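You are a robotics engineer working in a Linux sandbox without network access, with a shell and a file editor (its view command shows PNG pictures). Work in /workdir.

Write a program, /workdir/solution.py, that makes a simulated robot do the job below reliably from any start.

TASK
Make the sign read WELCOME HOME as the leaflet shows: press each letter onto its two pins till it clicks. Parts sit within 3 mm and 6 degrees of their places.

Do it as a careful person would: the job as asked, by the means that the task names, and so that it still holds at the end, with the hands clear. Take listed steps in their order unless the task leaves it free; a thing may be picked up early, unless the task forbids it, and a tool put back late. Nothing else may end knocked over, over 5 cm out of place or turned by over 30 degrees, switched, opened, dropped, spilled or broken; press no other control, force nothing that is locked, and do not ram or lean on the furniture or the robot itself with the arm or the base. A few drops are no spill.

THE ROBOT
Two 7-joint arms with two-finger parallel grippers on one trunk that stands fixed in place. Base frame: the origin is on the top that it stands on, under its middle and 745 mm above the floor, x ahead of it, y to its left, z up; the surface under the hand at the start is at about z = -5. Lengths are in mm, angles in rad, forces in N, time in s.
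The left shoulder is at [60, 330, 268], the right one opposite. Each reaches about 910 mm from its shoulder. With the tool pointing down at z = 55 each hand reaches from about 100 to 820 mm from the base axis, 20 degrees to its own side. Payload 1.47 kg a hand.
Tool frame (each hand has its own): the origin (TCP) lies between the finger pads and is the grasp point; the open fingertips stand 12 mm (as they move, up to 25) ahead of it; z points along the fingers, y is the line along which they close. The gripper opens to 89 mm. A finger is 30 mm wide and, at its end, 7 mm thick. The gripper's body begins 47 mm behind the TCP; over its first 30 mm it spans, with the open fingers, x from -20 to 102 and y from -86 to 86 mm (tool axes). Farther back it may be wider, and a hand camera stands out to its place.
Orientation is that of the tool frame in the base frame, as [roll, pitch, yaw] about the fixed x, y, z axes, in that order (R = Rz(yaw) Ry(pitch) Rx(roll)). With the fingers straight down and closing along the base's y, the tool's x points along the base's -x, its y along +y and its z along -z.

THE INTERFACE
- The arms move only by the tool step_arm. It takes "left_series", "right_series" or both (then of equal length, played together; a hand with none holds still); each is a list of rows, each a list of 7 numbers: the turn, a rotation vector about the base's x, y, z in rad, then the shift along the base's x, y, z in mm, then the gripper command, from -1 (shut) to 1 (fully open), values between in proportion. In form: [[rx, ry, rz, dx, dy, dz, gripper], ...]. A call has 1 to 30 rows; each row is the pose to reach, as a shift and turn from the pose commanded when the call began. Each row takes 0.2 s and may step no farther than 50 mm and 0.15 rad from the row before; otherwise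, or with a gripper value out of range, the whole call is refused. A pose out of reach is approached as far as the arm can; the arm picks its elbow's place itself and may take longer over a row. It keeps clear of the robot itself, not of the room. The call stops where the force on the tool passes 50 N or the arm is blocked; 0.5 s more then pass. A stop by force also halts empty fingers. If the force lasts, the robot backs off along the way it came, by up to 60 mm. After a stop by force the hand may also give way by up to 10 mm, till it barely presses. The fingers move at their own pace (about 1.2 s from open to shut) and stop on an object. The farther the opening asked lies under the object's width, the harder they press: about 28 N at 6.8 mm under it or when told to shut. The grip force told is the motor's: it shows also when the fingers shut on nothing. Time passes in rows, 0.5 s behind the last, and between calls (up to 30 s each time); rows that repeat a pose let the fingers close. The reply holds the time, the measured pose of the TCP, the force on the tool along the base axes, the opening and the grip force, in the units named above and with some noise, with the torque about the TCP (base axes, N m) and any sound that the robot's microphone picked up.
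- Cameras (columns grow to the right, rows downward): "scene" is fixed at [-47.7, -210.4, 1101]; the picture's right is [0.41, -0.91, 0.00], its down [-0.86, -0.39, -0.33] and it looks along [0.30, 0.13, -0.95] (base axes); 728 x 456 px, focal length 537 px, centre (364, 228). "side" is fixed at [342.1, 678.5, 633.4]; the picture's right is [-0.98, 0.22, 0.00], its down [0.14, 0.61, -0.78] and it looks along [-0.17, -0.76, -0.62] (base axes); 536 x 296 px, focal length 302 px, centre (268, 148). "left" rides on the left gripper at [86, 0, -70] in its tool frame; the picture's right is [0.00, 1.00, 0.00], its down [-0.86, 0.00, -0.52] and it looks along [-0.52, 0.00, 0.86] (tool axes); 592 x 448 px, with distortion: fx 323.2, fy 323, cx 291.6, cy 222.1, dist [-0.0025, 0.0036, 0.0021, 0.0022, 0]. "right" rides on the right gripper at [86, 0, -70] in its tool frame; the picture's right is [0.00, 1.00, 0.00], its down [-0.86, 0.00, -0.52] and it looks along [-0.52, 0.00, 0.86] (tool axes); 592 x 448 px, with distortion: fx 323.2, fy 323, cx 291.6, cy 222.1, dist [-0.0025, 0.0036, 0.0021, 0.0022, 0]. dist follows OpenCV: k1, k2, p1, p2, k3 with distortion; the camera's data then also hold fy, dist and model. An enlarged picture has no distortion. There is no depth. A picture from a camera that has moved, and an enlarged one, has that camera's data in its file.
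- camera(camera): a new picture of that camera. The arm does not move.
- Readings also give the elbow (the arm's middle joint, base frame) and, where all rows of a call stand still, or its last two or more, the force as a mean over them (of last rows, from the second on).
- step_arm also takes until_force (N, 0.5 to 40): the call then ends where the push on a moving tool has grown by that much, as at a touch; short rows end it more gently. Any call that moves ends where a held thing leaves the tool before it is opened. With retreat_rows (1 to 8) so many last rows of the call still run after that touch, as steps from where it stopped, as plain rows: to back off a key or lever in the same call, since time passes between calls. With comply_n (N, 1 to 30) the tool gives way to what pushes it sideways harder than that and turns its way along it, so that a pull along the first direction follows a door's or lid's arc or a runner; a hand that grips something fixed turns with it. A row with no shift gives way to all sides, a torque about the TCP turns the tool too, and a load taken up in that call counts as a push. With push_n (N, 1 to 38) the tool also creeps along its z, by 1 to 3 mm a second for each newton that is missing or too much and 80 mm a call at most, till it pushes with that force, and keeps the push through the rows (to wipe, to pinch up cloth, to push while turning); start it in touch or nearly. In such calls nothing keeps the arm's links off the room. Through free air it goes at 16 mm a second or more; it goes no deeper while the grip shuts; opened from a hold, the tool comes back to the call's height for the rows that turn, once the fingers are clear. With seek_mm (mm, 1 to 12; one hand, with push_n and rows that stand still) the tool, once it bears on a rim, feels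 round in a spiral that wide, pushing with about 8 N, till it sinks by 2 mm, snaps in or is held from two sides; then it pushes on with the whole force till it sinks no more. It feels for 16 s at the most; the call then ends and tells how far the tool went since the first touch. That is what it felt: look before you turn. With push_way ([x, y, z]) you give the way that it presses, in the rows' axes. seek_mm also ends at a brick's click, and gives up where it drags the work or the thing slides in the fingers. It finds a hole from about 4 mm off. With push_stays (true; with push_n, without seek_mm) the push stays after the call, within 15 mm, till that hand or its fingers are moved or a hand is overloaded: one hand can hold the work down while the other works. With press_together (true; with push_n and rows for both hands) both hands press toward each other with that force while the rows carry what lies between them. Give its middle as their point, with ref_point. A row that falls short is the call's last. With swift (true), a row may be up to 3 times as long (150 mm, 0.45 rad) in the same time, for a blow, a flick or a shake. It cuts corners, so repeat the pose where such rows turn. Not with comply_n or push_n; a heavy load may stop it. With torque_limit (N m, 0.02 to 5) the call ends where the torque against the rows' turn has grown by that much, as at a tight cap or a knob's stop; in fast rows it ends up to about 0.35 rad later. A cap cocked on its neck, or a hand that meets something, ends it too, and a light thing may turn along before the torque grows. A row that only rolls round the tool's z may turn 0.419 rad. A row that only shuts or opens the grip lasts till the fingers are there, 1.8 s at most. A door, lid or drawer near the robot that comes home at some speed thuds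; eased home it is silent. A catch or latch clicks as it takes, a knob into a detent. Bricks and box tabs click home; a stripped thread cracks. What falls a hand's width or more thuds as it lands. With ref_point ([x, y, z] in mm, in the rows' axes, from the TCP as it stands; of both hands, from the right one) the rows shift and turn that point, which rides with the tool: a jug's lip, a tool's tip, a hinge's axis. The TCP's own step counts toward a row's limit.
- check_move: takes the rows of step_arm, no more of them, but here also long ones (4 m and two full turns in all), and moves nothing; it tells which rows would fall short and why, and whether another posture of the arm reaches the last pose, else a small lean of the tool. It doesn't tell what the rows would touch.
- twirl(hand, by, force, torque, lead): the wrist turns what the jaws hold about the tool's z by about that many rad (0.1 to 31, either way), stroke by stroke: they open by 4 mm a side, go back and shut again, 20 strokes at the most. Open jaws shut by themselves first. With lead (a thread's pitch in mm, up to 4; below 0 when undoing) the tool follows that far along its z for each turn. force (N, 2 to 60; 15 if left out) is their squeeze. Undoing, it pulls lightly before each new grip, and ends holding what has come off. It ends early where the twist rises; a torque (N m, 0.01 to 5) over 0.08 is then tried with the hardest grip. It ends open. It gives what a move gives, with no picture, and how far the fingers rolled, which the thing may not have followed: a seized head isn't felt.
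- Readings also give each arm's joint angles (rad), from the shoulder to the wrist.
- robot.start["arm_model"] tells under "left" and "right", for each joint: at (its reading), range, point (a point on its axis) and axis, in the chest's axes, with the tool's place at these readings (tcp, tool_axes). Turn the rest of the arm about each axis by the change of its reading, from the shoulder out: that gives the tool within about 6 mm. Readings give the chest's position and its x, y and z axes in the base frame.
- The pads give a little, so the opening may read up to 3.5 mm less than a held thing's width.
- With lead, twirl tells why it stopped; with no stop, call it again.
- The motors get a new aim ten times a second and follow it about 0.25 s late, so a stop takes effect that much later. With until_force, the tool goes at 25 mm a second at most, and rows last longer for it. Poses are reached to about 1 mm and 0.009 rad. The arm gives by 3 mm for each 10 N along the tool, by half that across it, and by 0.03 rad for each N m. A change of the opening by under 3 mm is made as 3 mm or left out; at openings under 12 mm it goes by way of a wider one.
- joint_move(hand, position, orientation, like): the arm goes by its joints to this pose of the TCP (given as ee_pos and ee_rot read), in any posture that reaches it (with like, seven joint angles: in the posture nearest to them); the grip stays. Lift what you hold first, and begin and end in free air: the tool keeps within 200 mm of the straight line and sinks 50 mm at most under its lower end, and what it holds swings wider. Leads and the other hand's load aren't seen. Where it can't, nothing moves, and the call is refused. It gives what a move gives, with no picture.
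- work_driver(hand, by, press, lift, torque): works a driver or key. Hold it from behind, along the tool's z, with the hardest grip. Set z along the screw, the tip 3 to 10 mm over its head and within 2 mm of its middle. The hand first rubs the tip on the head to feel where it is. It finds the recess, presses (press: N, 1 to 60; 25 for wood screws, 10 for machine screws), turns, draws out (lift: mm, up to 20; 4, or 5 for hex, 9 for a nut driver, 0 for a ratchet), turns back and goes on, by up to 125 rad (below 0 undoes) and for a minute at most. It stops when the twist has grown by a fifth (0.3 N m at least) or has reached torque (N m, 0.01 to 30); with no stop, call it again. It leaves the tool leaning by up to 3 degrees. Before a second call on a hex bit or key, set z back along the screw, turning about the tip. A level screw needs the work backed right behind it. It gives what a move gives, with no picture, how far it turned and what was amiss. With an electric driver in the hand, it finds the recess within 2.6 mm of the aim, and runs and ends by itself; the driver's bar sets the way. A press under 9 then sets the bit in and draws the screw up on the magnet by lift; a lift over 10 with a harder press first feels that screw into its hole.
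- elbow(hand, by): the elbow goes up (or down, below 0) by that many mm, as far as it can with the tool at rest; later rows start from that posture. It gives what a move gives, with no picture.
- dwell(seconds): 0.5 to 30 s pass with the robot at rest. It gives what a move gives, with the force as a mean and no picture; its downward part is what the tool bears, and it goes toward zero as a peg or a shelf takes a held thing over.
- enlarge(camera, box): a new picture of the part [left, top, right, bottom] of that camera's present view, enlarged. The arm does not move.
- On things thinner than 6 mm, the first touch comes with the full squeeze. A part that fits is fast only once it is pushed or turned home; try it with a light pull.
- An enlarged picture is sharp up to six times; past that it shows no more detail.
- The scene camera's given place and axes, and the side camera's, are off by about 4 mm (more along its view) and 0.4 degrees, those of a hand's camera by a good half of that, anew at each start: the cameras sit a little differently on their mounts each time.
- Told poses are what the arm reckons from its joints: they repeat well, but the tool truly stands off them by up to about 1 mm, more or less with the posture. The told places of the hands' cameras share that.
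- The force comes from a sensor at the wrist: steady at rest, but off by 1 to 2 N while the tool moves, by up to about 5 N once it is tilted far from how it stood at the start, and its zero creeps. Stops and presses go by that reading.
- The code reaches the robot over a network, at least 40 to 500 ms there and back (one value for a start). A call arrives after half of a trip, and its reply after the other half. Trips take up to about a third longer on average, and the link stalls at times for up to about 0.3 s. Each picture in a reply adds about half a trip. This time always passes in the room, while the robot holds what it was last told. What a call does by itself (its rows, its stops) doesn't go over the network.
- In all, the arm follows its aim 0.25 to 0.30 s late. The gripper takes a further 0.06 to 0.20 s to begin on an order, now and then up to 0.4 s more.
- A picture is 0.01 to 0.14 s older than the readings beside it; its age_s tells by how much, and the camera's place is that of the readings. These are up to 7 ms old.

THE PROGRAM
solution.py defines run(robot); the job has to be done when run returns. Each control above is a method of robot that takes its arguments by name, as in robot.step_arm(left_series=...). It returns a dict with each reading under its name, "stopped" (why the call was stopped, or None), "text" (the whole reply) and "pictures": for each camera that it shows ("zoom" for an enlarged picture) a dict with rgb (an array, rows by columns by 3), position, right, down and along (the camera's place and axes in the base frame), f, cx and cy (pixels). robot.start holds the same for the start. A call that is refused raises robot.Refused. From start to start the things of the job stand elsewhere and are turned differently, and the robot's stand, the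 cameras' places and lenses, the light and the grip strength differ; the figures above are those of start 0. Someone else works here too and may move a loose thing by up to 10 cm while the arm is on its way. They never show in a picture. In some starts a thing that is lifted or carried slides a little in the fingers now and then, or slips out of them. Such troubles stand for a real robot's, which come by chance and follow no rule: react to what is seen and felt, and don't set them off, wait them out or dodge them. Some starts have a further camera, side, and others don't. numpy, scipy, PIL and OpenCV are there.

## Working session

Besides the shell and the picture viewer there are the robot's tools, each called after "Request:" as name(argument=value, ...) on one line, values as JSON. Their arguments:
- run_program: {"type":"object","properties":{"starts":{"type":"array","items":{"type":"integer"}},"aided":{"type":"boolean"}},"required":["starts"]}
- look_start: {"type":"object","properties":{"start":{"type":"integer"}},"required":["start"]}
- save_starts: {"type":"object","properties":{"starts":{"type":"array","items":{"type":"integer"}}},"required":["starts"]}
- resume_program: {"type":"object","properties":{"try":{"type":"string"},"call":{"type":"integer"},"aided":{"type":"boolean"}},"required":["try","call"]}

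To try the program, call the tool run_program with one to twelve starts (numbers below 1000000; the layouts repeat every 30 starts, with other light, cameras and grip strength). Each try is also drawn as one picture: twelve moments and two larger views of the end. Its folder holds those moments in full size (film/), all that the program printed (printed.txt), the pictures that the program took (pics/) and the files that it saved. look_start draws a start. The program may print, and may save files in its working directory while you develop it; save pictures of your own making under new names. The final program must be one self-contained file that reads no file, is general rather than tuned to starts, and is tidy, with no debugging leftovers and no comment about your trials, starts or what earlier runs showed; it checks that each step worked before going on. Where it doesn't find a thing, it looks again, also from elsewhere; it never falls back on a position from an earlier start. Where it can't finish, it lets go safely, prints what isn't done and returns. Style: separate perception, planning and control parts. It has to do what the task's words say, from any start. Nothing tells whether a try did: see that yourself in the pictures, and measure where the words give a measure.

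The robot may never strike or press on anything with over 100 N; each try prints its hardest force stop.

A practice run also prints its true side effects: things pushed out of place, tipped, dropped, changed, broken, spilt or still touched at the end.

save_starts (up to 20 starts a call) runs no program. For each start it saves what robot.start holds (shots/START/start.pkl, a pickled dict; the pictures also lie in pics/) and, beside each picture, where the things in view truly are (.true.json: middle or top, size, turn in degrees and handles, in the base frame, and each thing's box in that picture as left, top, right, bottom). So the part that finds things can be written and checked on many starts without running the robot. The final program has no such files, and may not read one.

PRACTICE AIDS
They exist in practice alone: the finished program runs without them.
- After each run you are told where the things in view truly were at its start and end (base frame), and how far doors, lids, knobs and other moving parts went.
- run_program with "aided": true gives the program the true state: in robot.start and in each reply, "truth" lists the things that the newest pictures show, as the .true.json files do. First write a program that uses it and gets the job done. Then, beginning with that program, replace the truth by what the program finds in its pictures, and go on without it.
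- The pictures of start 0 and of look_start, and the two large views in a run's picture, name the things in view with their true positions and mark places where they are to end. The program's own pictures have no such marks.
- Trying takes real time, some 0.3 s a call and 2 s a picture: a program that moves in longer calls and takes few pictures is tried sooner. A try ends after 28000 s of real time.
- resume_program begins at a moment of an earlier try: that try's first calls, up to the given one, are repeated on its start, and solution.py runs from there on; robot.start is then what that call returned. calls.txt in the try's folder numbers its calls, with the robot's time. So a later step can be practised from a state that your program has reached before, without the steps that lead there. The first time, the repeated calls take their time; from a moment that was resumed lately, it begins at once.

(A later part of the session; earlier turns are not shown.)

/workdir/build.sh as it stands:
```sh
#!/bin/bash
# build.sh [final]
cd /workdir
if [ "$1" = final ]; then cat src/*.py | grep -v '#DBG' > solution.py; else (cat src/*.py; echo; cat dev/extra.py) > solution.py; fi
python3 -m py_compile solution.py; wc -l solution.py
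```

```bash
cd /workdir && cat src/30_plan.py | head -330
```

```text
# ======================================================================================
# Planning
# ======================================================================================

def postures(hand, pose, spare=0.07):
    """Postures that reach a pose, sampled along the last joint's range."""
    pose = mirror_pose(hand, pose) @ inverse(TOOL_AT_ZERO)
    upper, fore = JOINT_POINTS[3], JOINT_POINTS[4] - JOINT_POINTS[3]
    q7 = np.arange(-3.0, 3.0, 0.025)
    wrist = pose[:3, :3] @ rot_z(-q7)
    reach = apply(pose, JOINT_POINTS[6]) - SHOULDER + wrist @ (JOINT_POINTS[5] - JOINT_POINTS[6])
    length = np.linalg.norm(reach, axis=1)
    ahead, hinge, found = reach / length[:, None], wrist[:, :, 1], []
    with np.errstate(invalid="ignore", divide="ignore"):
        q4 = np.arccos((length ** 2 - upper @ upper - fore @ fore) / (2 * np.sqrt(upper @ upper * (fore @ fore))))
        q4 += np.arctan2(upper[0], upper[2]) - np.arctan2(fore[0], fore[2])
        bent = upper + rot_y(q4) @ fore
        slant = np.arctan2(bent[:, 0], bent[:, 2])
        along = (hinge * ahead).sum(1)
        across = hinge - along[:, None] * ahead
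        size = np.linalg.norm(across, axis=1, keepdims=True)
        cosine = -(along / np.tan(q4 - slant))[:, None] / size
        for swing, side in itertools.product((1, -1), repeat=2):
            out = (cosine * across + swing * np.sqrt(1 - cosine ** 2) * np.cross(ahead, across)) / size
            arm = np.stack([out, np.cross(ahead, out), ahead], -1) @ rot_y(-slant)
            rest = (arm @ rot_y(q4)).transpose(0, 2, 1) @ wrist
            found.append(np.c_[np.arctan2(side * arm[:, 1, 2], side * arm[:, 0, 2]), side * np.arccos(arm[:, 2, 2]),
                               np.arctan2(side * arm[:, 2, 1], -side * arm[:, 2, 0]), q4,
                               np.arctan2(-rest[:, 0, 1], rest[:, 1, 1]),
                               np.arctan2(-rest[:, 2, 0], rest[:, 2, 2]), q7])
    found = np.concatenate(found)
    return found[room_to_turn(found).min(1) > spare]


def room_to_turn(joints):
    return np.minimum(joints - JOINT_RANGE[:, 0], JOINT_RANGE[:, 1] - joints)


def strain(joints):
    """How awkward postures are: a swung elbow, a twisted wrist, joints near their ends."""
    swing = link_frames(joints)[3][0][:, 2, 1]
    near_ends = np.maximum(0.35 - room_to_turn(joints), 0).sum(1)
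    return 3 * np.abs(swing) + 0.7 * np.abs(joints[:, 2]) + 2 * np.abs(joints[:, 4]) + 8 * near_ends


def agility(joints):
    """How far a posture is from one in which the tool cannot move in some direction."""
    poses = tool_poses("right", joints + np.r_[np.zeros((1, 7)), 1e-4 * np.eye(7)])
    rates = [np.r_[(pose - poses[0])[:3, 3] / 400, turn_between(poses[0], pose)] for pose in poses[1:]]
    return 1e4 * np.linalg.svd(rates, compute_uv=False)[-1]


def figure(joints):
    """Where the elbow, the wrist and the hand's camera stand; much alike for postures that look alike."""
    frames = link_frames(joints)
    marks = ((1, (0, 20, 0)), (3, (52, -60, 293)), (5, (-25, -100, 635)), (7, (-187, 0, 812)))
    return np.concatenate([frames[link][0] @ point + frames[link][1] for link, point in marks], 1)


def unlikeness(these, those):
    """For each pair of postures, about how far the arm's parts stand apart."""
    return spatial.distance.cdist(figure(np.atleast_2d(these)), figure(np.atleast_2d(those)))


def gaps(centres, radii, others, other_radii):
    """For each set of spheres, the least gap to the other spheres."""
    squares = ((centres ** 2).sum(-1)[..., None] + (others ** 2).sum(-1)[..., None, :]
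               - 2 * centres @ np.swapaxes(others, -1, -2))
    return (np.sqrt(np.maximum(squares, 0)) - radii[:, None] - other_radii).min((1, 2))


class Room:
    """The free space of one arm while the other one stands still."""

    SELF_MARGIN, SHOULDER_MARGIN, MAST_MARGIN, ARM_MARGIN, WALL_MARGIN = 6.0, 26.0, 4.0, 20.0, 25.0
    LINK_MARGIN, FINGER_MARGIN, LEAFLET_MARGIN = 8.0, 1.0, 5.0

    def __init__(self, hand, world, other_joints, without=()):
        self.hand, self.level, self.to_table = hand, world.table[2, 3], inverse(world.table)
        self.robot = np.r_[MAST_SPHERES + (0, 0, 0, self.MAST_MARGIN),
                           standing_spheres(OTHER[hand], other_joints) + (0, 0, 0, self.ARM_MARGIN)]
        self.feet = np.r_[OWN_FOOT, OTHER_FOOT] * (*MIRROR[hand], 1)
        self.refused = np.reshape(world.refused[hand], (-1, 7))
        self.leaflet = world.leaflet_body()
        self.walls = np.concatenate(world.walls())
        self.low_things = world.low_things(without)
        self.pin_tops = apply(world.board, world.free_pins() + (0, 0, PIN_HEIGHT - 2.5))

    def clearance(self, joints, riding):
        """For each posture, the room to spare round the arm, and that round the fingertips and their load."""
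        centres, radii = arm_spheres(self.hand, joints, riding)

        def links(first, beyond=None):
            part = slice(LINK_STARTS[first], beyond and LINK_STARTS[beyond])
            return centres[:, part], radii[part]

        arm, tips = self.space_round(*links(2))
        to_itself = np.minimum(gaps(*links(5), *links(0, 3)), gaps(*links(7), *links(3, 6))) - self.SELF_MARGIN
        to_shoulder = gaps(*links(7), *links(1, 2)) - self.SHOULDER_MARGIN
        to_refused = unlikeness(joints, self.refused).min(1, initial=np.inf) - 40
        return np.min([arm, to_itself, to_shoulder, to_refused, self.space_to_feet(*links(6))], 0), tips

    def space_to_feet(self, centres, radii):
        return gaps(centres, radii, self.feet[:, :3], self.feet[:, 3])

    def space_round(self, centres, radii):
        """For each set of spheres, the room to spare round the thick ones, and that round the slim ones."""
        ground = centres[..., 2] - self.level
        low = ground - radii < 80
        points = centres[low]
        to_pins = np.maximum(points[:, None] - self.pin_tops, (-np.inf, -np.inf, 0))
        ground[low] = np.min([ground[low], np.linalg.norm(to_pins, axis=2).min(1, initial=99.0) - 2.5]
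                             + [distance_to(thing, points) for thing in self.low_things], 0)
        ground, slim = ground - radii, radii < 10
        spare = [gaps(centres, radii, self.robot[:, :3], self.robot[:, 3]),
                 (distance_to(self.leaflet, centres) - radii).min(1) - self.LEAFLET_MARGIN,
                 ((centres @ self.walls[:, :3].T - self.walls[:, 3]).min(2) - radii).min(1) - self.WALL_MARGIN,
                 ground[:, ~slim].min(1) - self.LINK_MARGIN]
        return np.min(spare, 0), ground[:, slim].min(1) - self.FINGER_MARGIN

    def straying(self, joints):
        """For each posture, how far the tool is from the low space over the table in which letters are carried."""
        places = apply(self.to_table, tool_poses(self.hand, joints)[:, :3, 3])
        return np.maximum(places[:, 2] - 200, 4 * (np.abs(places[:, :2]) + 70 - TABLE_HALF).max(1))

    def takes_hand(self, poses, riding):
        """Whether there is room for the hand alone in all of the poses."""
        spheres = np.array([apply(pose, riding[:, :3]) for pose in poses]), riding[:, 3]
        return self.space_to_feet(*spheres).min() > 0 and np.min(self.space_round(*spheres)) > 0

    def stance(self, poses, opening, near=None):
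        """The best way to take the tool along a short run of poses, or None.

        With `near`, the arm has to begin in about that posture.
        """
        riding = hand_spheres(opening)
        if not self.takes_hand(poses, riding):
            return None
        chain = [postures(self.hand, poses[0])]
        if near is not None:
            jumps = unlikeness(near, chain[0])[0]
            chain[0] = chain[0][jumps == jumps.min(initial=120.0)]
        else:
            chain[0] = chain[0][strain(chain[0]).argsort()]
            chain[0] = chain[0][np.sort(np.unique((chain[0] / 0.3).round(), axis=0, return_index=True)[1])]
        for pose in poses[1:]:
            options = postures(self.hand, pose) if len(chain[0]) else []
            if not len(options):
                return None
            jumps = spatial.distance.cdist(chain[-1], options)
            jumps = np.minimum(jumps, np.where(np.abs(chain[-1][:, 1:2]) < 0.2, unlikeness(chain[-1], options) / 200, 9))
            chain = [part[jumps.min(1) < 0.6] for part in chain + [options[jumps.argmin(1)]]]
        costs = np.max([strain(part) for part in chain], 0)
        order, best = costs.argsort(), None
        for batch in np.split(order, range(1, len(order), 12)):
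            if not len(batch) or best and best.cost < costs[batch[0]] + 0.1:
                break
            joints = np.concatenate([part[batch] for part in chain])
            arm, tips = (spare.reshape(len(chain), -1).min(0) for spare in self.clearance(joints, riding))
            totals = np.where(np.minimum(arm, tips) > 0, costs[batch] + 6 * np.maximum(1 - arm / 20, 0) ** 2, np.inf)
            if totals.min() < (best.cost if best else np.inf):
                best = Stance(self.hand, poses, chain[0][batch[totals.argmin()]], float(totals.min()))
        return best

    def sees(self, joints, points):
        """Which points the hand's camera has in clear view from a posture."""
        camera = tool_poses(self.hand, joints[None])[0] @ CAMERA_MOUNT
        local, rays = apply(inverse(camera), points), points - camera[:3, 3]
        spheres = np.r_[self.robot, standing_spheres(self.hand, joints)] - (*camera[:3, 3], 0)
        spheres = spheres[np.linalg.norm(spheres[:, :3], axis=1) > 65]
        shares = np.clip(rays @ spheres[:, :3].T / (rays ** 2).sum(1, keepdims=True), 0, 1)
        passing = np.linalg.norm(shares[..., None] * rays[:, None] - spheres[:, :3], axis=2) - spheres[:, 3]
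        trail = camera[:3, 3] + np.linspace(0, 1, 20)[:, None, None] * rays
        return ((np.abs(local[:, :2]) + 30 < local[:, 2:] * CAMERA_FIELD).all(1) & (passing > 25 * shares).all(1)
                & (distance_to(self.leaflet, trail).min(0) > 10) & (-rays[:, 2] > 0.6 * np.linalg.norm(rays, axis=1)))


@dataclass
class Stance:
    """A run of tool poses, and the posture in which the arm begins it."""
    hand: str
    poses: list
    joints: np.ndarray
    cost: float


class Router:
    """Finds postures between which an arm can move its joints evenly without touching anything."""

    SPARE = 10.0
    # Changes of posture that keep an upright tool upright.
    UPRIGHT_MOVES = np.array([(0.5, 0, 0, 0, 0, 0, 0), (0, 0.3, 0, 0, 0, -0.3, 0),
                              (0, 0, 0, 0.3, 0, -0.3, 0), (0, 0, 0, 0, 0, 0, 1.2)])
    random = np.random.default_rng(0)

    def __init__(self, room, riding, start, goal, laden=False, care=0):
        """A `laden` tool stays low over the table if it can. With more `care`, the route has shorter legs."""
        self.room, self.riding, self.ends, self.care = room, riding, np.array([start, goal]), care
        self.end_spare = np.minimum(*room.clearance(self.ends, riding)) - 1.0
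        self.leeway = max(0.0, room.straying(self.ends).max() + 15) if laden else np.inf

    def route(self):
        direct = (self.level_route(lift, taut) for lift in (0, 40, 110, 260)[self.care // 2:] for taut in (0, 1, 0.5, 1.6))
        route = next((route for route in direct if all(map(self.free, route, route[1:]))), None)
        for freedom in (0.03, 0.15, 0.4):
            route = route or self.search(freedom)
            if route:
                route = self.shorten(route)
                return [stop for a, b in zip(route, route[1:]) for stop in self.legs(a, b)]
            self.leeway = 3 * self.leeway + 120
        raise Trouble("no free way for the arm")

    def free(self, a, b):
        count = 2 + int(np.abs(b - a) @ (60, 60, 40, 40, 20, 20, 8))
        steps = np.linspace(a, b, count)
        if self.room.straying(steps).max() > self.leeway:
            return False
        for joints in (steps[::-8], steps):
            away = np.linalg.norm(joints[:, None] - self.ends, axis=2)
            needed = np.minimum(self.SPARE, (self.end_spare + 25 * away).min(1))
            if (np.minimum(*self.room.clearance(joints, self.riding)) < needed).any():
                return False
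        return True

    def level_route(self, lift, taut):
        """A route on which the tool keeps `lift` above its height, on the joints' arc or pulled `taut` toward its chord."""
        shares = np.linspace(0, 1, 6)[slice(None) if lift else slice(1, -1), None]
        between = self.ends[0] + shares * (self.ends[1] - self.ends[0])
        first, last = tool_poses(self.room.hand, self.ends)[:, :3, 3]
        route = [self.ends[0]]
        for joints, pose, on_chord in zip(between, tool_poses(self.room.hand, between), first + shares * (last - first)):
            pose[:3, 3] += (on_chord - pose[:3, 3]) * (taut, taut, 1) + (0, 0, lift)
            options = postures(self.room.hand, pose)
            jumps = np.linalg.norm(options - joints, axis=1)
            route.append(options[jumps.argmin()] if jumps.min(initial=9.0) < 0.5 + lift / 200 + taut / 2 else joints)
        return route + [self.ends[1]]

    def search(self, freedom):
        """Grows a random tree from either end until the two meet; the more `freedom`, the more the tool may tilt."""
        trees = [[[end]] for end in self.ends]
        for count in range(700):
            grown, other = trees[count % 2], trees[1 - count % 2]
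            aim = self.ends[0] + self.random.random() * (self.ends[1] - self.ends[0])
            aim = grown[self.random.integers(len(grown))][-1] if count % 4 < 2 else aim
            aim = aim + self.random.normal(size=4) @ self.UPRIGHT_MOVES + self.random.normal(0, freedom, 7)
            if self.grow(grown, np.clip(aim, *(JOINT_RANGE + (0.1, -0.1)).T), self.random.uniform(0.1, 0.9)):
                while self.grow(other, grown[-1][-1], 0.4):
                    if np.allclose(other[-1][-1], grown[-1][-1]):
                        return (grown[-1] + other[-1][-2::-1])[::1 - 2 * (count % 2)]
        return None

    def grow(self, tree, aim, stride):
        """Lengthens the tree's nearest branch by a stride toward a posture, if that way is free."""
        branch = tree[np.linalg.norm([path[-1] for path in tree] - aim, axis=1).argmin()]
        tip = branch[-1] + (aim - branch[-1]) * stride / max(stride, np.linalg.norm(aim - branch[-1]))
        if not self.free(branch[-1], tip):
            return False
        tree.append(branch + [tip])
        return True

    def shorten(self, route):
        kept, at = [route[0]], 0
        while at < len(route) - 1:
            at = next(k for k in range(len(route) - 1, at, -1) if k == at + 1 or self.free(route[at], route[k]))
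            kept.append(route[at])
        return kept

    def legs(self, a, b):
        """Stops up to b, so close that the tool keeps near the straight line and the robot finds each posture."""
        places = tool_poses(self.room.hand, np.linspace(a, b, 13))[:, :3, 3]
        bulge = np.linalg.norm(places - np.linspace(places[0], places[-1], 13), axis=1).max()
        stride = (np.abs(b - a) * (1, 1, 1, 1, 1, 1, min(1, self.care / 2))).max() * (1 + self.care)
        if bulge < 120 and places[:, 2].min() > places[[0, -1], 2].min() - 30 and stride < max(0.2, 18 * agility(b) ** 2):
            return [b]
        middle = max((a + share * (b - a) for share in (0.5, 0.35, 0.65)), key=lambda stop: min(agility(stop), 0.25))
        return self.legs(a, middle) + self.legs(middle, b)


@dataclass(frozen=True, eq=False)
class Hold:
    """A way to hold a letter: `tool` is the tool's pose in the letter's frame.

    On a spot of the table, the letter is let go in the pose `release`, and comes to lie in the pose `rest`.
    """
    shape: Shape
    hand: str
    grip: Grip
    tool: np.ndarray
    cost: float
    play: float
    release: np.ndarray
    rest: np.ndarray

    def family(self):
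        """The same for holds that differ only a little."""
        return self.shape, self.hand, self.grip, *np.round(self.tool[:3, 0] * 0.8)

    @property
    def wide(self):
        """The opening with which the fingers come down round the letter."""
        return self.grip.width + self.play + 12 * self.grip.in_notch

    @property
    def loose(self):
        """The opening with which they let go of it."""
        return self.grip.width + 7


def leaning_tool(tips, lean, opening):
    """The tool's pose with the fingertips at a place, leaning toward its camera's side."""
    return tips @ turn((0, lean, 0)) @ shift(z=finger_reach(opening)) @ FINGERS_DOWN


def gripping_tool(grip, lie, yaw, lean, offset, depth):
    """The tool's pose on a letter that lies flat, with the fingertips so far down its sides."""
    tips = shift(grip.x, grip.y, 0, grip.yaw + yaw) @ (FLIPS[1] if lie == FACE_DOWN else shift())
    return leaning_tool(tips @ shift(offset, 0, 15 * abs(np.sin(lean)) - depth), lean, grip.width)


def level_holds(shape, lie):
    """Holds that keep a letter flat: each grip either way round, more or less aslant, deep or shallow."""
    slants = [(0.0, 0.0, 0.0)] + [(side * lean, side * offset, cost) for side in (1, -1) for lean, offset, cost
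                                  in ((0.2, -2.4, 1.5), (0.4, -4.0, 3.0), (0.5, 4.0, 4.5))]
    bites = ((13.0, 14.0, 0.0), (10.5, 14.0, 0.7), (13.0, 7.0, 1.2), (10.5, 7.0, 1.9), (7.0, 7.0, 3.0))
    rest, delay = (FLAT, 0.0) if lie == FACE_UP else (FLAT @ FLIPS[1], 6.0)
    for hand, grip, yaw, (lean, offset, slant_cost), (depth, play, bite_cost) in itertools.product(
            HANDS, shape.grips, (0, np.pi), slants, bites):
        if not lean or depth > 10 and not grip.in_notch:
            tool = gripping_tool(grip, lie, yaw, lean, offset, depth)
```

```bash
cd /workdir && cat src/30_plan.py | tail -n +331; cat dev/t27.py dev/t29.py dev/lg.sh
```

```text
            yield Hold(shape, hand, grip, tool, delay + grip.cost + slant_cost + bite_cost, play, rest, rest)


def raising_holds(shape):
    """Holds so far aslant that a letter which lies face down can be stood on a side."""
    for (lean, offset, cost), grip, yaw in itertools.product(((-0.95, 8.7, 0.0), (0.55, -6.8, 1.0)), shape.grips, (0, np.pi)):
        tool = gripping_tool(grip, FACE_DOWN, yaw, lean, offset, 13.0)
        tips = at_height(rectangle(15, grip.width / 2 + 10), finger_reach(grip.width))
        stand = min(shape.stands, key=lambda stand: (stand @ tool)[2, 2])
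        if grip.firm and not grip.in_notch and abs((stand @ tool)[2, 1]) < 0.25 and apply(stand @ tool, tips)[:, 2].min() > 3.5:
            yield from (Hold(shape, hand, grip, tool, cost + grip.cost, 14.0, stand, stand) for hand in HANDS)


def tipping_holds(shape):
    """Holds by the faces of a standing letter, to lean it over till it sinks onto its back."""
    for lean, play, stand, yaw in itertools.product((0.0, 0.5, -0.5), (24.0, 11.0), shape.stands, (0, np.pi)):
        rim = apply(stand, shape.rims(1.0)[0])
        height = max(19.0, rim[np.abs(rim[:, 0]) < 11, 2].max() - 13.0) + 12 * abs(np.sin(lean))
        tool = inverse(stand) @ leaning_tool(shift(z=height, yaw=yaw), lean, LETTER_THICKNESS)
        release, rest = (shift(y=-22) @ turn((-angle, 0, 0)) @ shift(y=-LETTER_THICKNESS / 2) @ stand
                         for angle in (0.85, np.pi / 2))
        cost = 6 * abs(lean) + 2 * (play < 20)
        yield from (Hold(shape, hand, BY_THE_FACES, tool, cost, play, release, rest) for hand in HANDS)


@functools.cache
def holds_for(shape, lie):
    if lie == ON_EDGE:
        holds = tipping_holds(shape)
    else:
        holds = itertools.chain(level_holds(shape, lie), raising_holds(shape) if lie == FACE_DOWN else ())
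    return sorted(holds, key=lambda hold: hold.cost)


class Planner:
    """Chooses letters, holds, stances and places to look from. The idle arm is taken to be parked."""

    CARRY_HEIGHT, ENTRY_HEIGHT = 52.0, 23.0
    REGRIP_COST = 4.0

    def __init__(self, world, joints):
        self.world = world
        self.penalties = collections.Counter()
        self.parking = {hand: self.parking_posture(Room(hand, world, joints[OTHER[hand]])) for hand in HANDS}

    def room(self, hand, *without):
        return Room(hand, self.world, self.parking[OTHER[hand]], without)

    @staticmethod
    def parking_posture(room):
        stances = []
        for outward in (1.2, 0.9, 0.6, 0.3, 0.0, -0.3, -0.6):
            pose = shift(*SHOULDER[:2], 0, -outward) @ shift(250, 0, 300) @ FINGERS_DOWN
            stance = room.stance([mirror_pose(room.hand, pose)], FULL_OPENING)
            if stance:
                stances.append((stance.cost - outward / 2, stance.joints))
        if not stances:
            raise Trouble("no room to park an arm")
        return min(stances, key=lambda option: option[0])[1]

    def shun(self, hold):
        self.penalties[hold.family] += 2.5

    def table_stance(self, room, hold, pose, opening, near=None):
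        """For taking a letter that lies in a pose, or for laying it down there."""
        tool = pose @ hold.tool
        poses = [tool @ shift(z=-share * self.CARRY_HEIGHT) for share in (1, 0.5, 0)]
        poses[0][2, 3] = tool[2, 3] + self.CARRY_HEIGHT
        return room.stance(poses, opening, near) if tool[2, 2] < -0.3 else None

    def hover_pose(self, tool, hold, slot):
        """From here the camera sees the slot's pins just ahead of the letter in the fingers."""
        def slopes(points):
            rays = points - CAMERA_MOUNT[:3, 3]
            return rays[:, 0] / rays[:, 2]

        raised = shift(z=self.CARRY_HEIGHT - BOARD_THICKNESS) @ tool
        eye, tips = (raised @ CAMERA_MOUNT)[:3, 3], apply(self.world.board, slot.pins + (0, 0, PIN_HEIGHT))
        edge = slopes(apply(inverse(hold.tool), at_height(hold.shape.outline, -LETTER_THICKNESS))).max()
        for slope in np.arange(-0.3, -0.05, 0.02):
            ray = raised[:3, :3] @ (slope, 0, 1)
            hover = shift(*(tips.mean(0) - eye - ray * (tips[0, 2] - eye[2]) / ray[2])) @ raised
            if slopes(apply(inverse(hover), tips)).min() > edge + 0.08:
                break
        return hover

    def board_stance(self, room, hold, slot):
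        """For putting a held letter on its pins."""
        if hold.tool[2, 2] > -0.95 or not hold.grip.firm:
            return None
        tools = [self.world.seat(slot) @ fit @ hold.tool for fit in slot.shape.fits]
        runs = [[self.hover_pose(tool, hold, slot), shift(z=self.ENTRY_HEIGHT) @ tool, shift(z=3) @ tool] for tool in tools]
        stances = [room.stance(poses, hold.loose) for poses in runs]
        return min(filter(None, stances), key=lambda stance: stance.cost, default=None)

    def press_stance(self, slot, share, hand):
        """For pressing on a mounted letter with shut fingers, so far along the line between its pins."""
        first, second = slot.shape.holes
        spot = self.world.seat(slot) @ shift(*(first + share * (second - first)), 0, np.arctan2(*(second - first)[::-1]))
        for lean in (0.0, 0.25, -0.25):
            options = []
            for room, yaw in itertools.product(map(lambda side: self.room(side, slot), HANDS), np.arange(8) * np.pi / 4):
                tips = spot @ shift(yaw=yaw)
                if share in (0, 1) or not lean and abs(np.sin(yaw)) < 0.1:
                    tool = tips @ turn((0, lean, 0)) @ shift(-15 * np.sign(lean), 0, finger_reach(0.0)) @ FINGERS_DOWN
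                    stance = room.stance([shift(z=height) @ tool for height in (36, 2)], 0.0)
                    if stance:
                        options.append((stance.cost + abs(np.sin(yaw)) + 2 * (room.hand != hand), stance))
            if options:
                return min(options, key=lambda option: option[0])[1]
        return None

    def mounting_costs(self, slot):
        """What it takes to put the slot's letter on in each hold, leaving out those not worth it."""
        rooms, costs = {hand: self.room(hand, *self.world.loose_of(slot.shape)) for hand in HANDS}, {}
        for hold in holds_for(slot.shape, FACE_UP):
            if 0.5 * hold.cost < min(costs.values(), default=np.inf) + 0.4 * self.REGRIP_COST:
                stance = self.board_stance(rooms[hold.hand], hold, slot)
                if stance:
                    costs[hold] = stance.cost + 0.5 * hold.cost + self.penalties[hold.family]
        if not costs:
            raise Impasse("its pins are out of reach")
        return costs

    def pick(self, slot):
        """The cheapest (letter, hold, stance) that gets a letter on its way to a slot, or None.

        A letter that lies askew comes before all others.
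        """
        world, mounting = self.world, self.mounting_costs(slot)
        least, best = min(mounting.values()), None
        for letter in world.loose_of(slot.shape):
            rooms = {hand: self.room(hand, letter) for hand in HANDS}
            distance = apart(letter.pose, world.seat(slot)) / 500 if world.lies_ready(letter.pose) else -50
            on_pins = world.on_board(letter.pose) and tilt_of(letter.pose) < 0.1
            costs = {hold: distance + hold.cost + self.penalties[hold.family] + 40 * on_pins * tilt_of(hold.tool)
                     + min(mounting.get(hold, np.inf) - least, self.REGRIP_COST)
                     for lie in (FACE_UP, ON_EDGE, FACE_DOWN) if abs(letter.pose[2, 2] - lie) < 0.7
                     for hold in holds_for(slot.shape, lie)}
            for hold in sorted(costs, key=costs.get):
                if best and best[0] < costs[hold]:
                    break
                stance = self.table_stance(rooms[hold.hand], hold, letter.pose, hold.wide)
                if stance and (not best or costs[hold] + stance.cost < best[0]):
                    best = (costs[hold] + stance.cost, letter, hold, stance)
        return best and best[1:]

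    def free_spots(self, hands, near):
        """Bare spots of the table, those first that lie near a place and the board, and within easy reach."""
        world = self.world
        spots = at_height(world.cells[~world.unseen, :2], world.table[2, 3])
        space = np.min([distance_to(thing, spots) for thing in world.low_things() + [world.leaflet_body()]], 0)
        space = np.minimum(space, (TABLE_HALF - np.abs(apply(inverse(world.table), spots)[:, :2])).min(1))
        costs = spatial.distance.cdist(spots, [world.board[:3, 3], near]) @ (1 / 400, 1 / 300) + np.maximum(70 - space, 0) / 20
        for hand in hands:
            reach = np.linalg.norm((spots - SHOULDER * MIRROR[hand])[:, :2], axis=1)
            costs += np.maximum(np.abs(reach - 420) - 150, 0) / 25
        chosen = []
        for k in costs.argsort():
            if space[k] > 44 and all(np.linalg.norm(spots[k] - spot) > 50 for spot in chosen):
                chosen.append(spots[k])
        return chosen[:16]

    def next_holds(self, hold, slot):
        """The best holds, with their costs, in which a letter laid down from this hold can go on to a slot."""
        lie = lie_of(hold.rest)
        costs = self.mounting_costs(slot) if lie == FACE_UP else {
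            taker: 0.3 * taker.cost + (hold.rest @ taker.tool)[2, 2] for taker in holds_for(hold.shape, lie)}
        takers = sorted((taker for taker in costs if taker.play > 10), key=costs.get)[:4]
        return {taker: 3 * (costs[taker] - costs[takers[0]]) for taker in takers}

    def lay_down(self, hold, near, slot=None):
        """(spot, stance) for laying a held letter on the table, so that it can go on to a slot from there."""
        takers = self.next_holds(hold, slot) if slot else {}
        rooms, best = {hand: self.room(hand) for hand in HANDS}, (np.inf, None, None)
        for rank, place in enumerate(self.free_spots({hold.hand} | {taker.hand for taker in list(takers)[:1]}, near)):
            if best[0] < 0.6 + 0.3 * rank:
                break
            for yaw in np.arange(8) * np.pi / 4:
                spot = shift(*place, yaw)
                stance = self.table_stance(rooms[hold.hand], hold, spot @ hold.release, hold.loose)
                if stance and stance.cost < best[0]:
                    nexts = {taker: self.table_stance(rooms[taker.hand], taker, spot @ hold.rest, taker.wide) for taker in takers}
                    costs = [found.cost + takers[taker] for taker, found in nexts.items() if found]
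                    best = min(best, (stance.cost + min(costs, default=30.0 * bool(takers)), spot, stance),
                               key=lambda option: option[0])
        if best[1] is None:
            raise Trouble("no bare spot to lay it on")
        return best[1:]

    def viewpoints(self, target, points, weights, distance, hands=HANDS):
        """Stances from which a hand's camera looks at a target, those first that show most of the points."""
        options = []
        for room in map(self.room, hands):
            for yaw, slant in grid(np.arange(8) * np.pi / 4, (0.15, 0.5)):
                tool = (shift(*target, yaw + yaw_of(self.world.board)) @ shift(np.sin(slant) * distance, 0, np.cos(slant) * distance)
                        @ FINGERS_DOWN @ shift(*-CAMERA_MOUNT[:3, 3]))
                stance = room.stance([tool], FULL_OPENING)
                share = weights @ room.sees(stance.joints, points) / weights.sum() if stance else 0.0
                if share > 0:
                    options.append((0.06 * stance.cost + 0.1 * slant - share, stance))
        return [stance for _, stance in sorted(options, key=lambda option: option[0])]


from lib import *
# t27.py run:shape:t1,t2  -> take_in on those pictures with that shape astray
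ims=[]
for a in sys.argv[1:]:
    run,names,ts=a.split(':');S=states(run)
    for t0 in ts.split(','):
        t,n,f=min(shots(run),key=lambda s:abs(s[0]-float(t0)));cam=f.split('_')[-1]
        st=[s for s in S if s['t']<t][-1];w=world_of(st);w.tumbled=[SHAPES[c] for c in names];w.loose=[l for l in w.loose if l.shape not in w.tumbled]
        w.lacks=lambda s:True
        R={**{h+'_joint angles':st['q'][h] for h in HANDS},**{h+'_grip_width':min(88.9,st['asked'][h]) for h in HANDS}}
        v=View(pic(f),robot_spheres(R),corr(run,cam) if cam in HANDS else None);v.hide(apply(w.leaflet,LEAFLET_CORNERS*1.01));im=bgr(v)
        t1=time.time();U=w.unexplained;sp=[];w.unexplained=lambda *a:(sp.extend(U(*a)),sp)[1];seen=w.take_in(v);print(run,t,len(sp),f'{time.time()-t1:.1f}s')
        for s in sp: cv2.circle(im,v.project(s).astype(int),4,(255,0,0),-1)
        for l,P in seen.items():
            if lie_of(P)==0:
                for u in v.project(apply(P,l.shape.edges_from(apply(inverse(P),v.eye),2.)[0])): cv2.circle(im,np.round(u).astype(int),0,(0,0,255),-1)
            else: draw(im,v,l.shape,P@shift(z=-16*(lie_of(P)<0)),(0,255,0) if lie_of(P)>0 else (255,0,255))
        cv2.putText(im,f'{run} {t}',(5,14),0,.45,(0,0,255),1);ims.append(im)
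mont(ims,min(3,len(ims)))
from lib import *
# replay all looks for tumbled shapes in runs; list askew findings
import builtins
for run in sys.argv[1:]:
    S=states(run)
    for t,n,f in shots(run):
        cam=f.split('_')[-1]
        if cam not in HANDS: continue
        st=[s for s in S if s['t']<t][-1];nx=[s for s in S if s['t']>=st['t']][0];w=world_of([s for s in S if s['t']<st['t']][-1] if st['t']>S[0]['t'] else st);w.filled=[SLOTS[i] for i in st['filled']];w.tumbled=[SHAPES[c] for c in st['tumbled']]
        w.loose=[l for l in w.loose if w.lies_ready(l.pose)]
        if not any(w.lacks(s) for s in w.tumbled) or st['asked'][cam]<85: continue
        R={**{h+'_joint angles':st['q'][h] for h in HANDS},**{h+'_grip_width':min(88.9,st['asked'][h]) for h in HANDS}}
        v=View(pic(f),robot_spheres(R),corr(run,cam));v.hide(apply(w.leaflet,LEAFLET_CORNERS*1.01))
        sys.modules['lib'].print=lambda *a:None
        seen=w.take_in(v)
        print(f"{t:.0f}{''.join(s.name for s in w.tumbled if w.lacks(s))}:"+','.join(f'{l.shape.name}({P[0,3]:.0f} {P[1,3]:.0f} z{P[2,2]:.1f} {l.support:.2f})' for l,P in seen.items() if not w.lies_ready(P)),end=' ',flush=True)
    print()
#!/bin/bash
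# lg.sh run from_pattern lines
grep -v "   jm\|^left_\|^right_\|^chest\|joints allow" /workdir/runs/$1/log.txt | sed -n "/$2/,\$p" | cut -c1-${4:-170} | head -${3:-50}
```

```bash
cd /workdir && ./build.sh && cat dev/lib.py && cd dev && python3 t27.py 018_start0:C:624,645,862 018_start10:O:865,900,954
```

```text
2318 solution.py
import pickle,glob,json,time,sys,os
exec(compile(''.join(open(f).read() for f in sorted(glob.glob('/workdir/src/*.py'))),'/workdir/dev/all.py','exec'))
open('/workdir/dev/all.py','w').write(''.join(open(f).read() for f in sorted(glob.glob('/workdir/src/*.py'))))
np.set_printoptions(precision=2,suppress=True,linewidth=200)
def start(s): return pickle.load(open(f'/workdir/shots/{s}/start.pkl','rb'))
def truth(s):
    th={}
    for f in glob.glob(f'/workdir/shots/{s}/pics/*.true.json'):
        for t in json.load(open(f))['things']: th[(t['name'],tuple(t['centre']))]=t
    o={'letters':[]}
    for t in th.values():
        x,y,_=t['centre'];z=t['foot_top_z'][0];a=np.radians(t['yaw'])
        if 'letter' in t['name']: o['letters'].append((t['name'][7].upper(),shift(x,y,z+16,a)))
        elif 'board' in t['name']: o['board']=shift(x,y,z+16,a)
        else: o['leaflet']=shift(x,y,z,a)
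    return o
def mont(ims,nc,path='/workdir/dev/m.png',sc=1):
    H=max(i.shape[0] for i in ims);W=max(i.shape[1] for i in ims);nr=(len(ims)+nc-1)//nc
    o=np.zeros((nr*H,nc*W,3),np.uint8)
    for k,i in enumerate(ims): o[k//nc*H:k//nc*H+i.shape[0],k%nc*W:k%nc*W+i.shape[1]]=i if i.ndim==3 else i[...,None]
    cv2.imwrite(path,cv2.resize(o,None,fx=sc,fy=sc,interpolation=cv2.INTER_AREA))
def bgr(v): return np.ascontiguousarray(v.rgb[...,::-1].astype(np.uint8))
def poly(im,v,P,c=(0,0,255)): cv2.polylines(im,[np.round(v.project(P)*16).astype(np.int32)],True,c,1,cv2.LINE_AA,4)
def toolp(d,h): return make_pose(Rotation.from_euler('xyz',d[h+'_ee_rot']).as_matrix(),d[h+'_ee_pos'])
def err(a,b,m=360): return np.r_[a[:2,3]-b[:2,3],(np.degrees(yaw_of(a)-yaw_of(b))+m/2)%m-m/2]
def views(d):
    S=robot_spheres(d)
    return {c:View(p,S,mount_correction(p,toolp(d,c),88.9)[0] if c in HANDS else None) for c,p in d['pictures'].items()}
def draw(im,v,sh,F,c=(0,0,255)):
    poly(im,v,apply(F,at_height(sh.outline)),c)
    for h in sh.holes: poly(im,v,apply(F,at_height(circle(2.5)+h)),c)
def pic(path):
    p=json.load(open(path+'.json'));p['rgb']=cv2.imread(path+'.png')[...,::-1].copy();return p
def states(run):
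    o=[]
    with open(f'/workdir/runs/{run}/states.pkl','rb') as f:
        try:
            while True: o.append(pickle.load(f))
        except EOFError: pass
    return o
def shots(run):
    """(time, call number, path) of every picture that the program took"""
    calls=[l.split() for l in open(f'/workdir/runs/{run}/calls.txt')]
    calls=[(float(c[1]),int(c[0])) for c in calls if c[3] in('camera','enlarge')]
    files=sorted((f[:-4] for f in glob.glob(f'/workdir/runs/{run}/pics/*.png') if '/000_' not in f),key=lambda f:int(os.path.basename(f).split('_')[0]))
    return [(t,n,f) for (t,n),f in zip(calls[-len(files):],files)]
_corr={}
def corr(run,h):
    if (run,h) not in _corr:
        d=pickle.load(open(f'/workdir/runs/{run}/start.pkl','rb'));_corr[run,h]=mount_correction(d['pictures'][h],toolp(d,h),88.9)[0]
    return _corr[run,h]
def cam_tool(p,run=None,h=None):
    if run is None: return View(p).pose@inverse(CAMERA_MOUNT)
    if (run,h,0) not in _corr:
        d=pickle.load(open(f'/workdir/runs/{run}/start.pkl','rb'));_corr[run,h,0]=inverse(View(d['pictures'][h]).pose)@toolp(d,h)
    return View(p).pose@_corr[run,h,0]
def held_cases(run):
    S=states(run)
    for t,n,f in shots(run):
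        if f.endswith('zoom'):
            k=max(i for i,s in enumerate(S) if s['t']<t);l0,l1=S[k-1]['load'],S[k]['load']
            if l0: yield t,n,f,l0,l1,S[k]
def world_of(st):
    w=World(st['w']['table'],st['w']['leaflet'],st['w']['board']);w.loose=[Letter(SHAPES[n],*r) for n,*r in st['loose']];w.filled=[SLOTS[i] for i in st['filled']]
    u=np.unpackbits(st['unseen'])[:len(w.cells)]>0
    w.unseen=u if len(u)==len(w.cells) else np.zeros(len(w.cells),bool)
    return w
  askew
018_start0 624.5 3 9.7s
  askew
018_start0 645.1 2 6.6s
  askew
018_start0 861.9 10 15.0s
  askew
018_start10 865.2 1 2.1s
018_start10 896.7 0 0.1s
  askew
018_start10 953.5 4 3.3s
```

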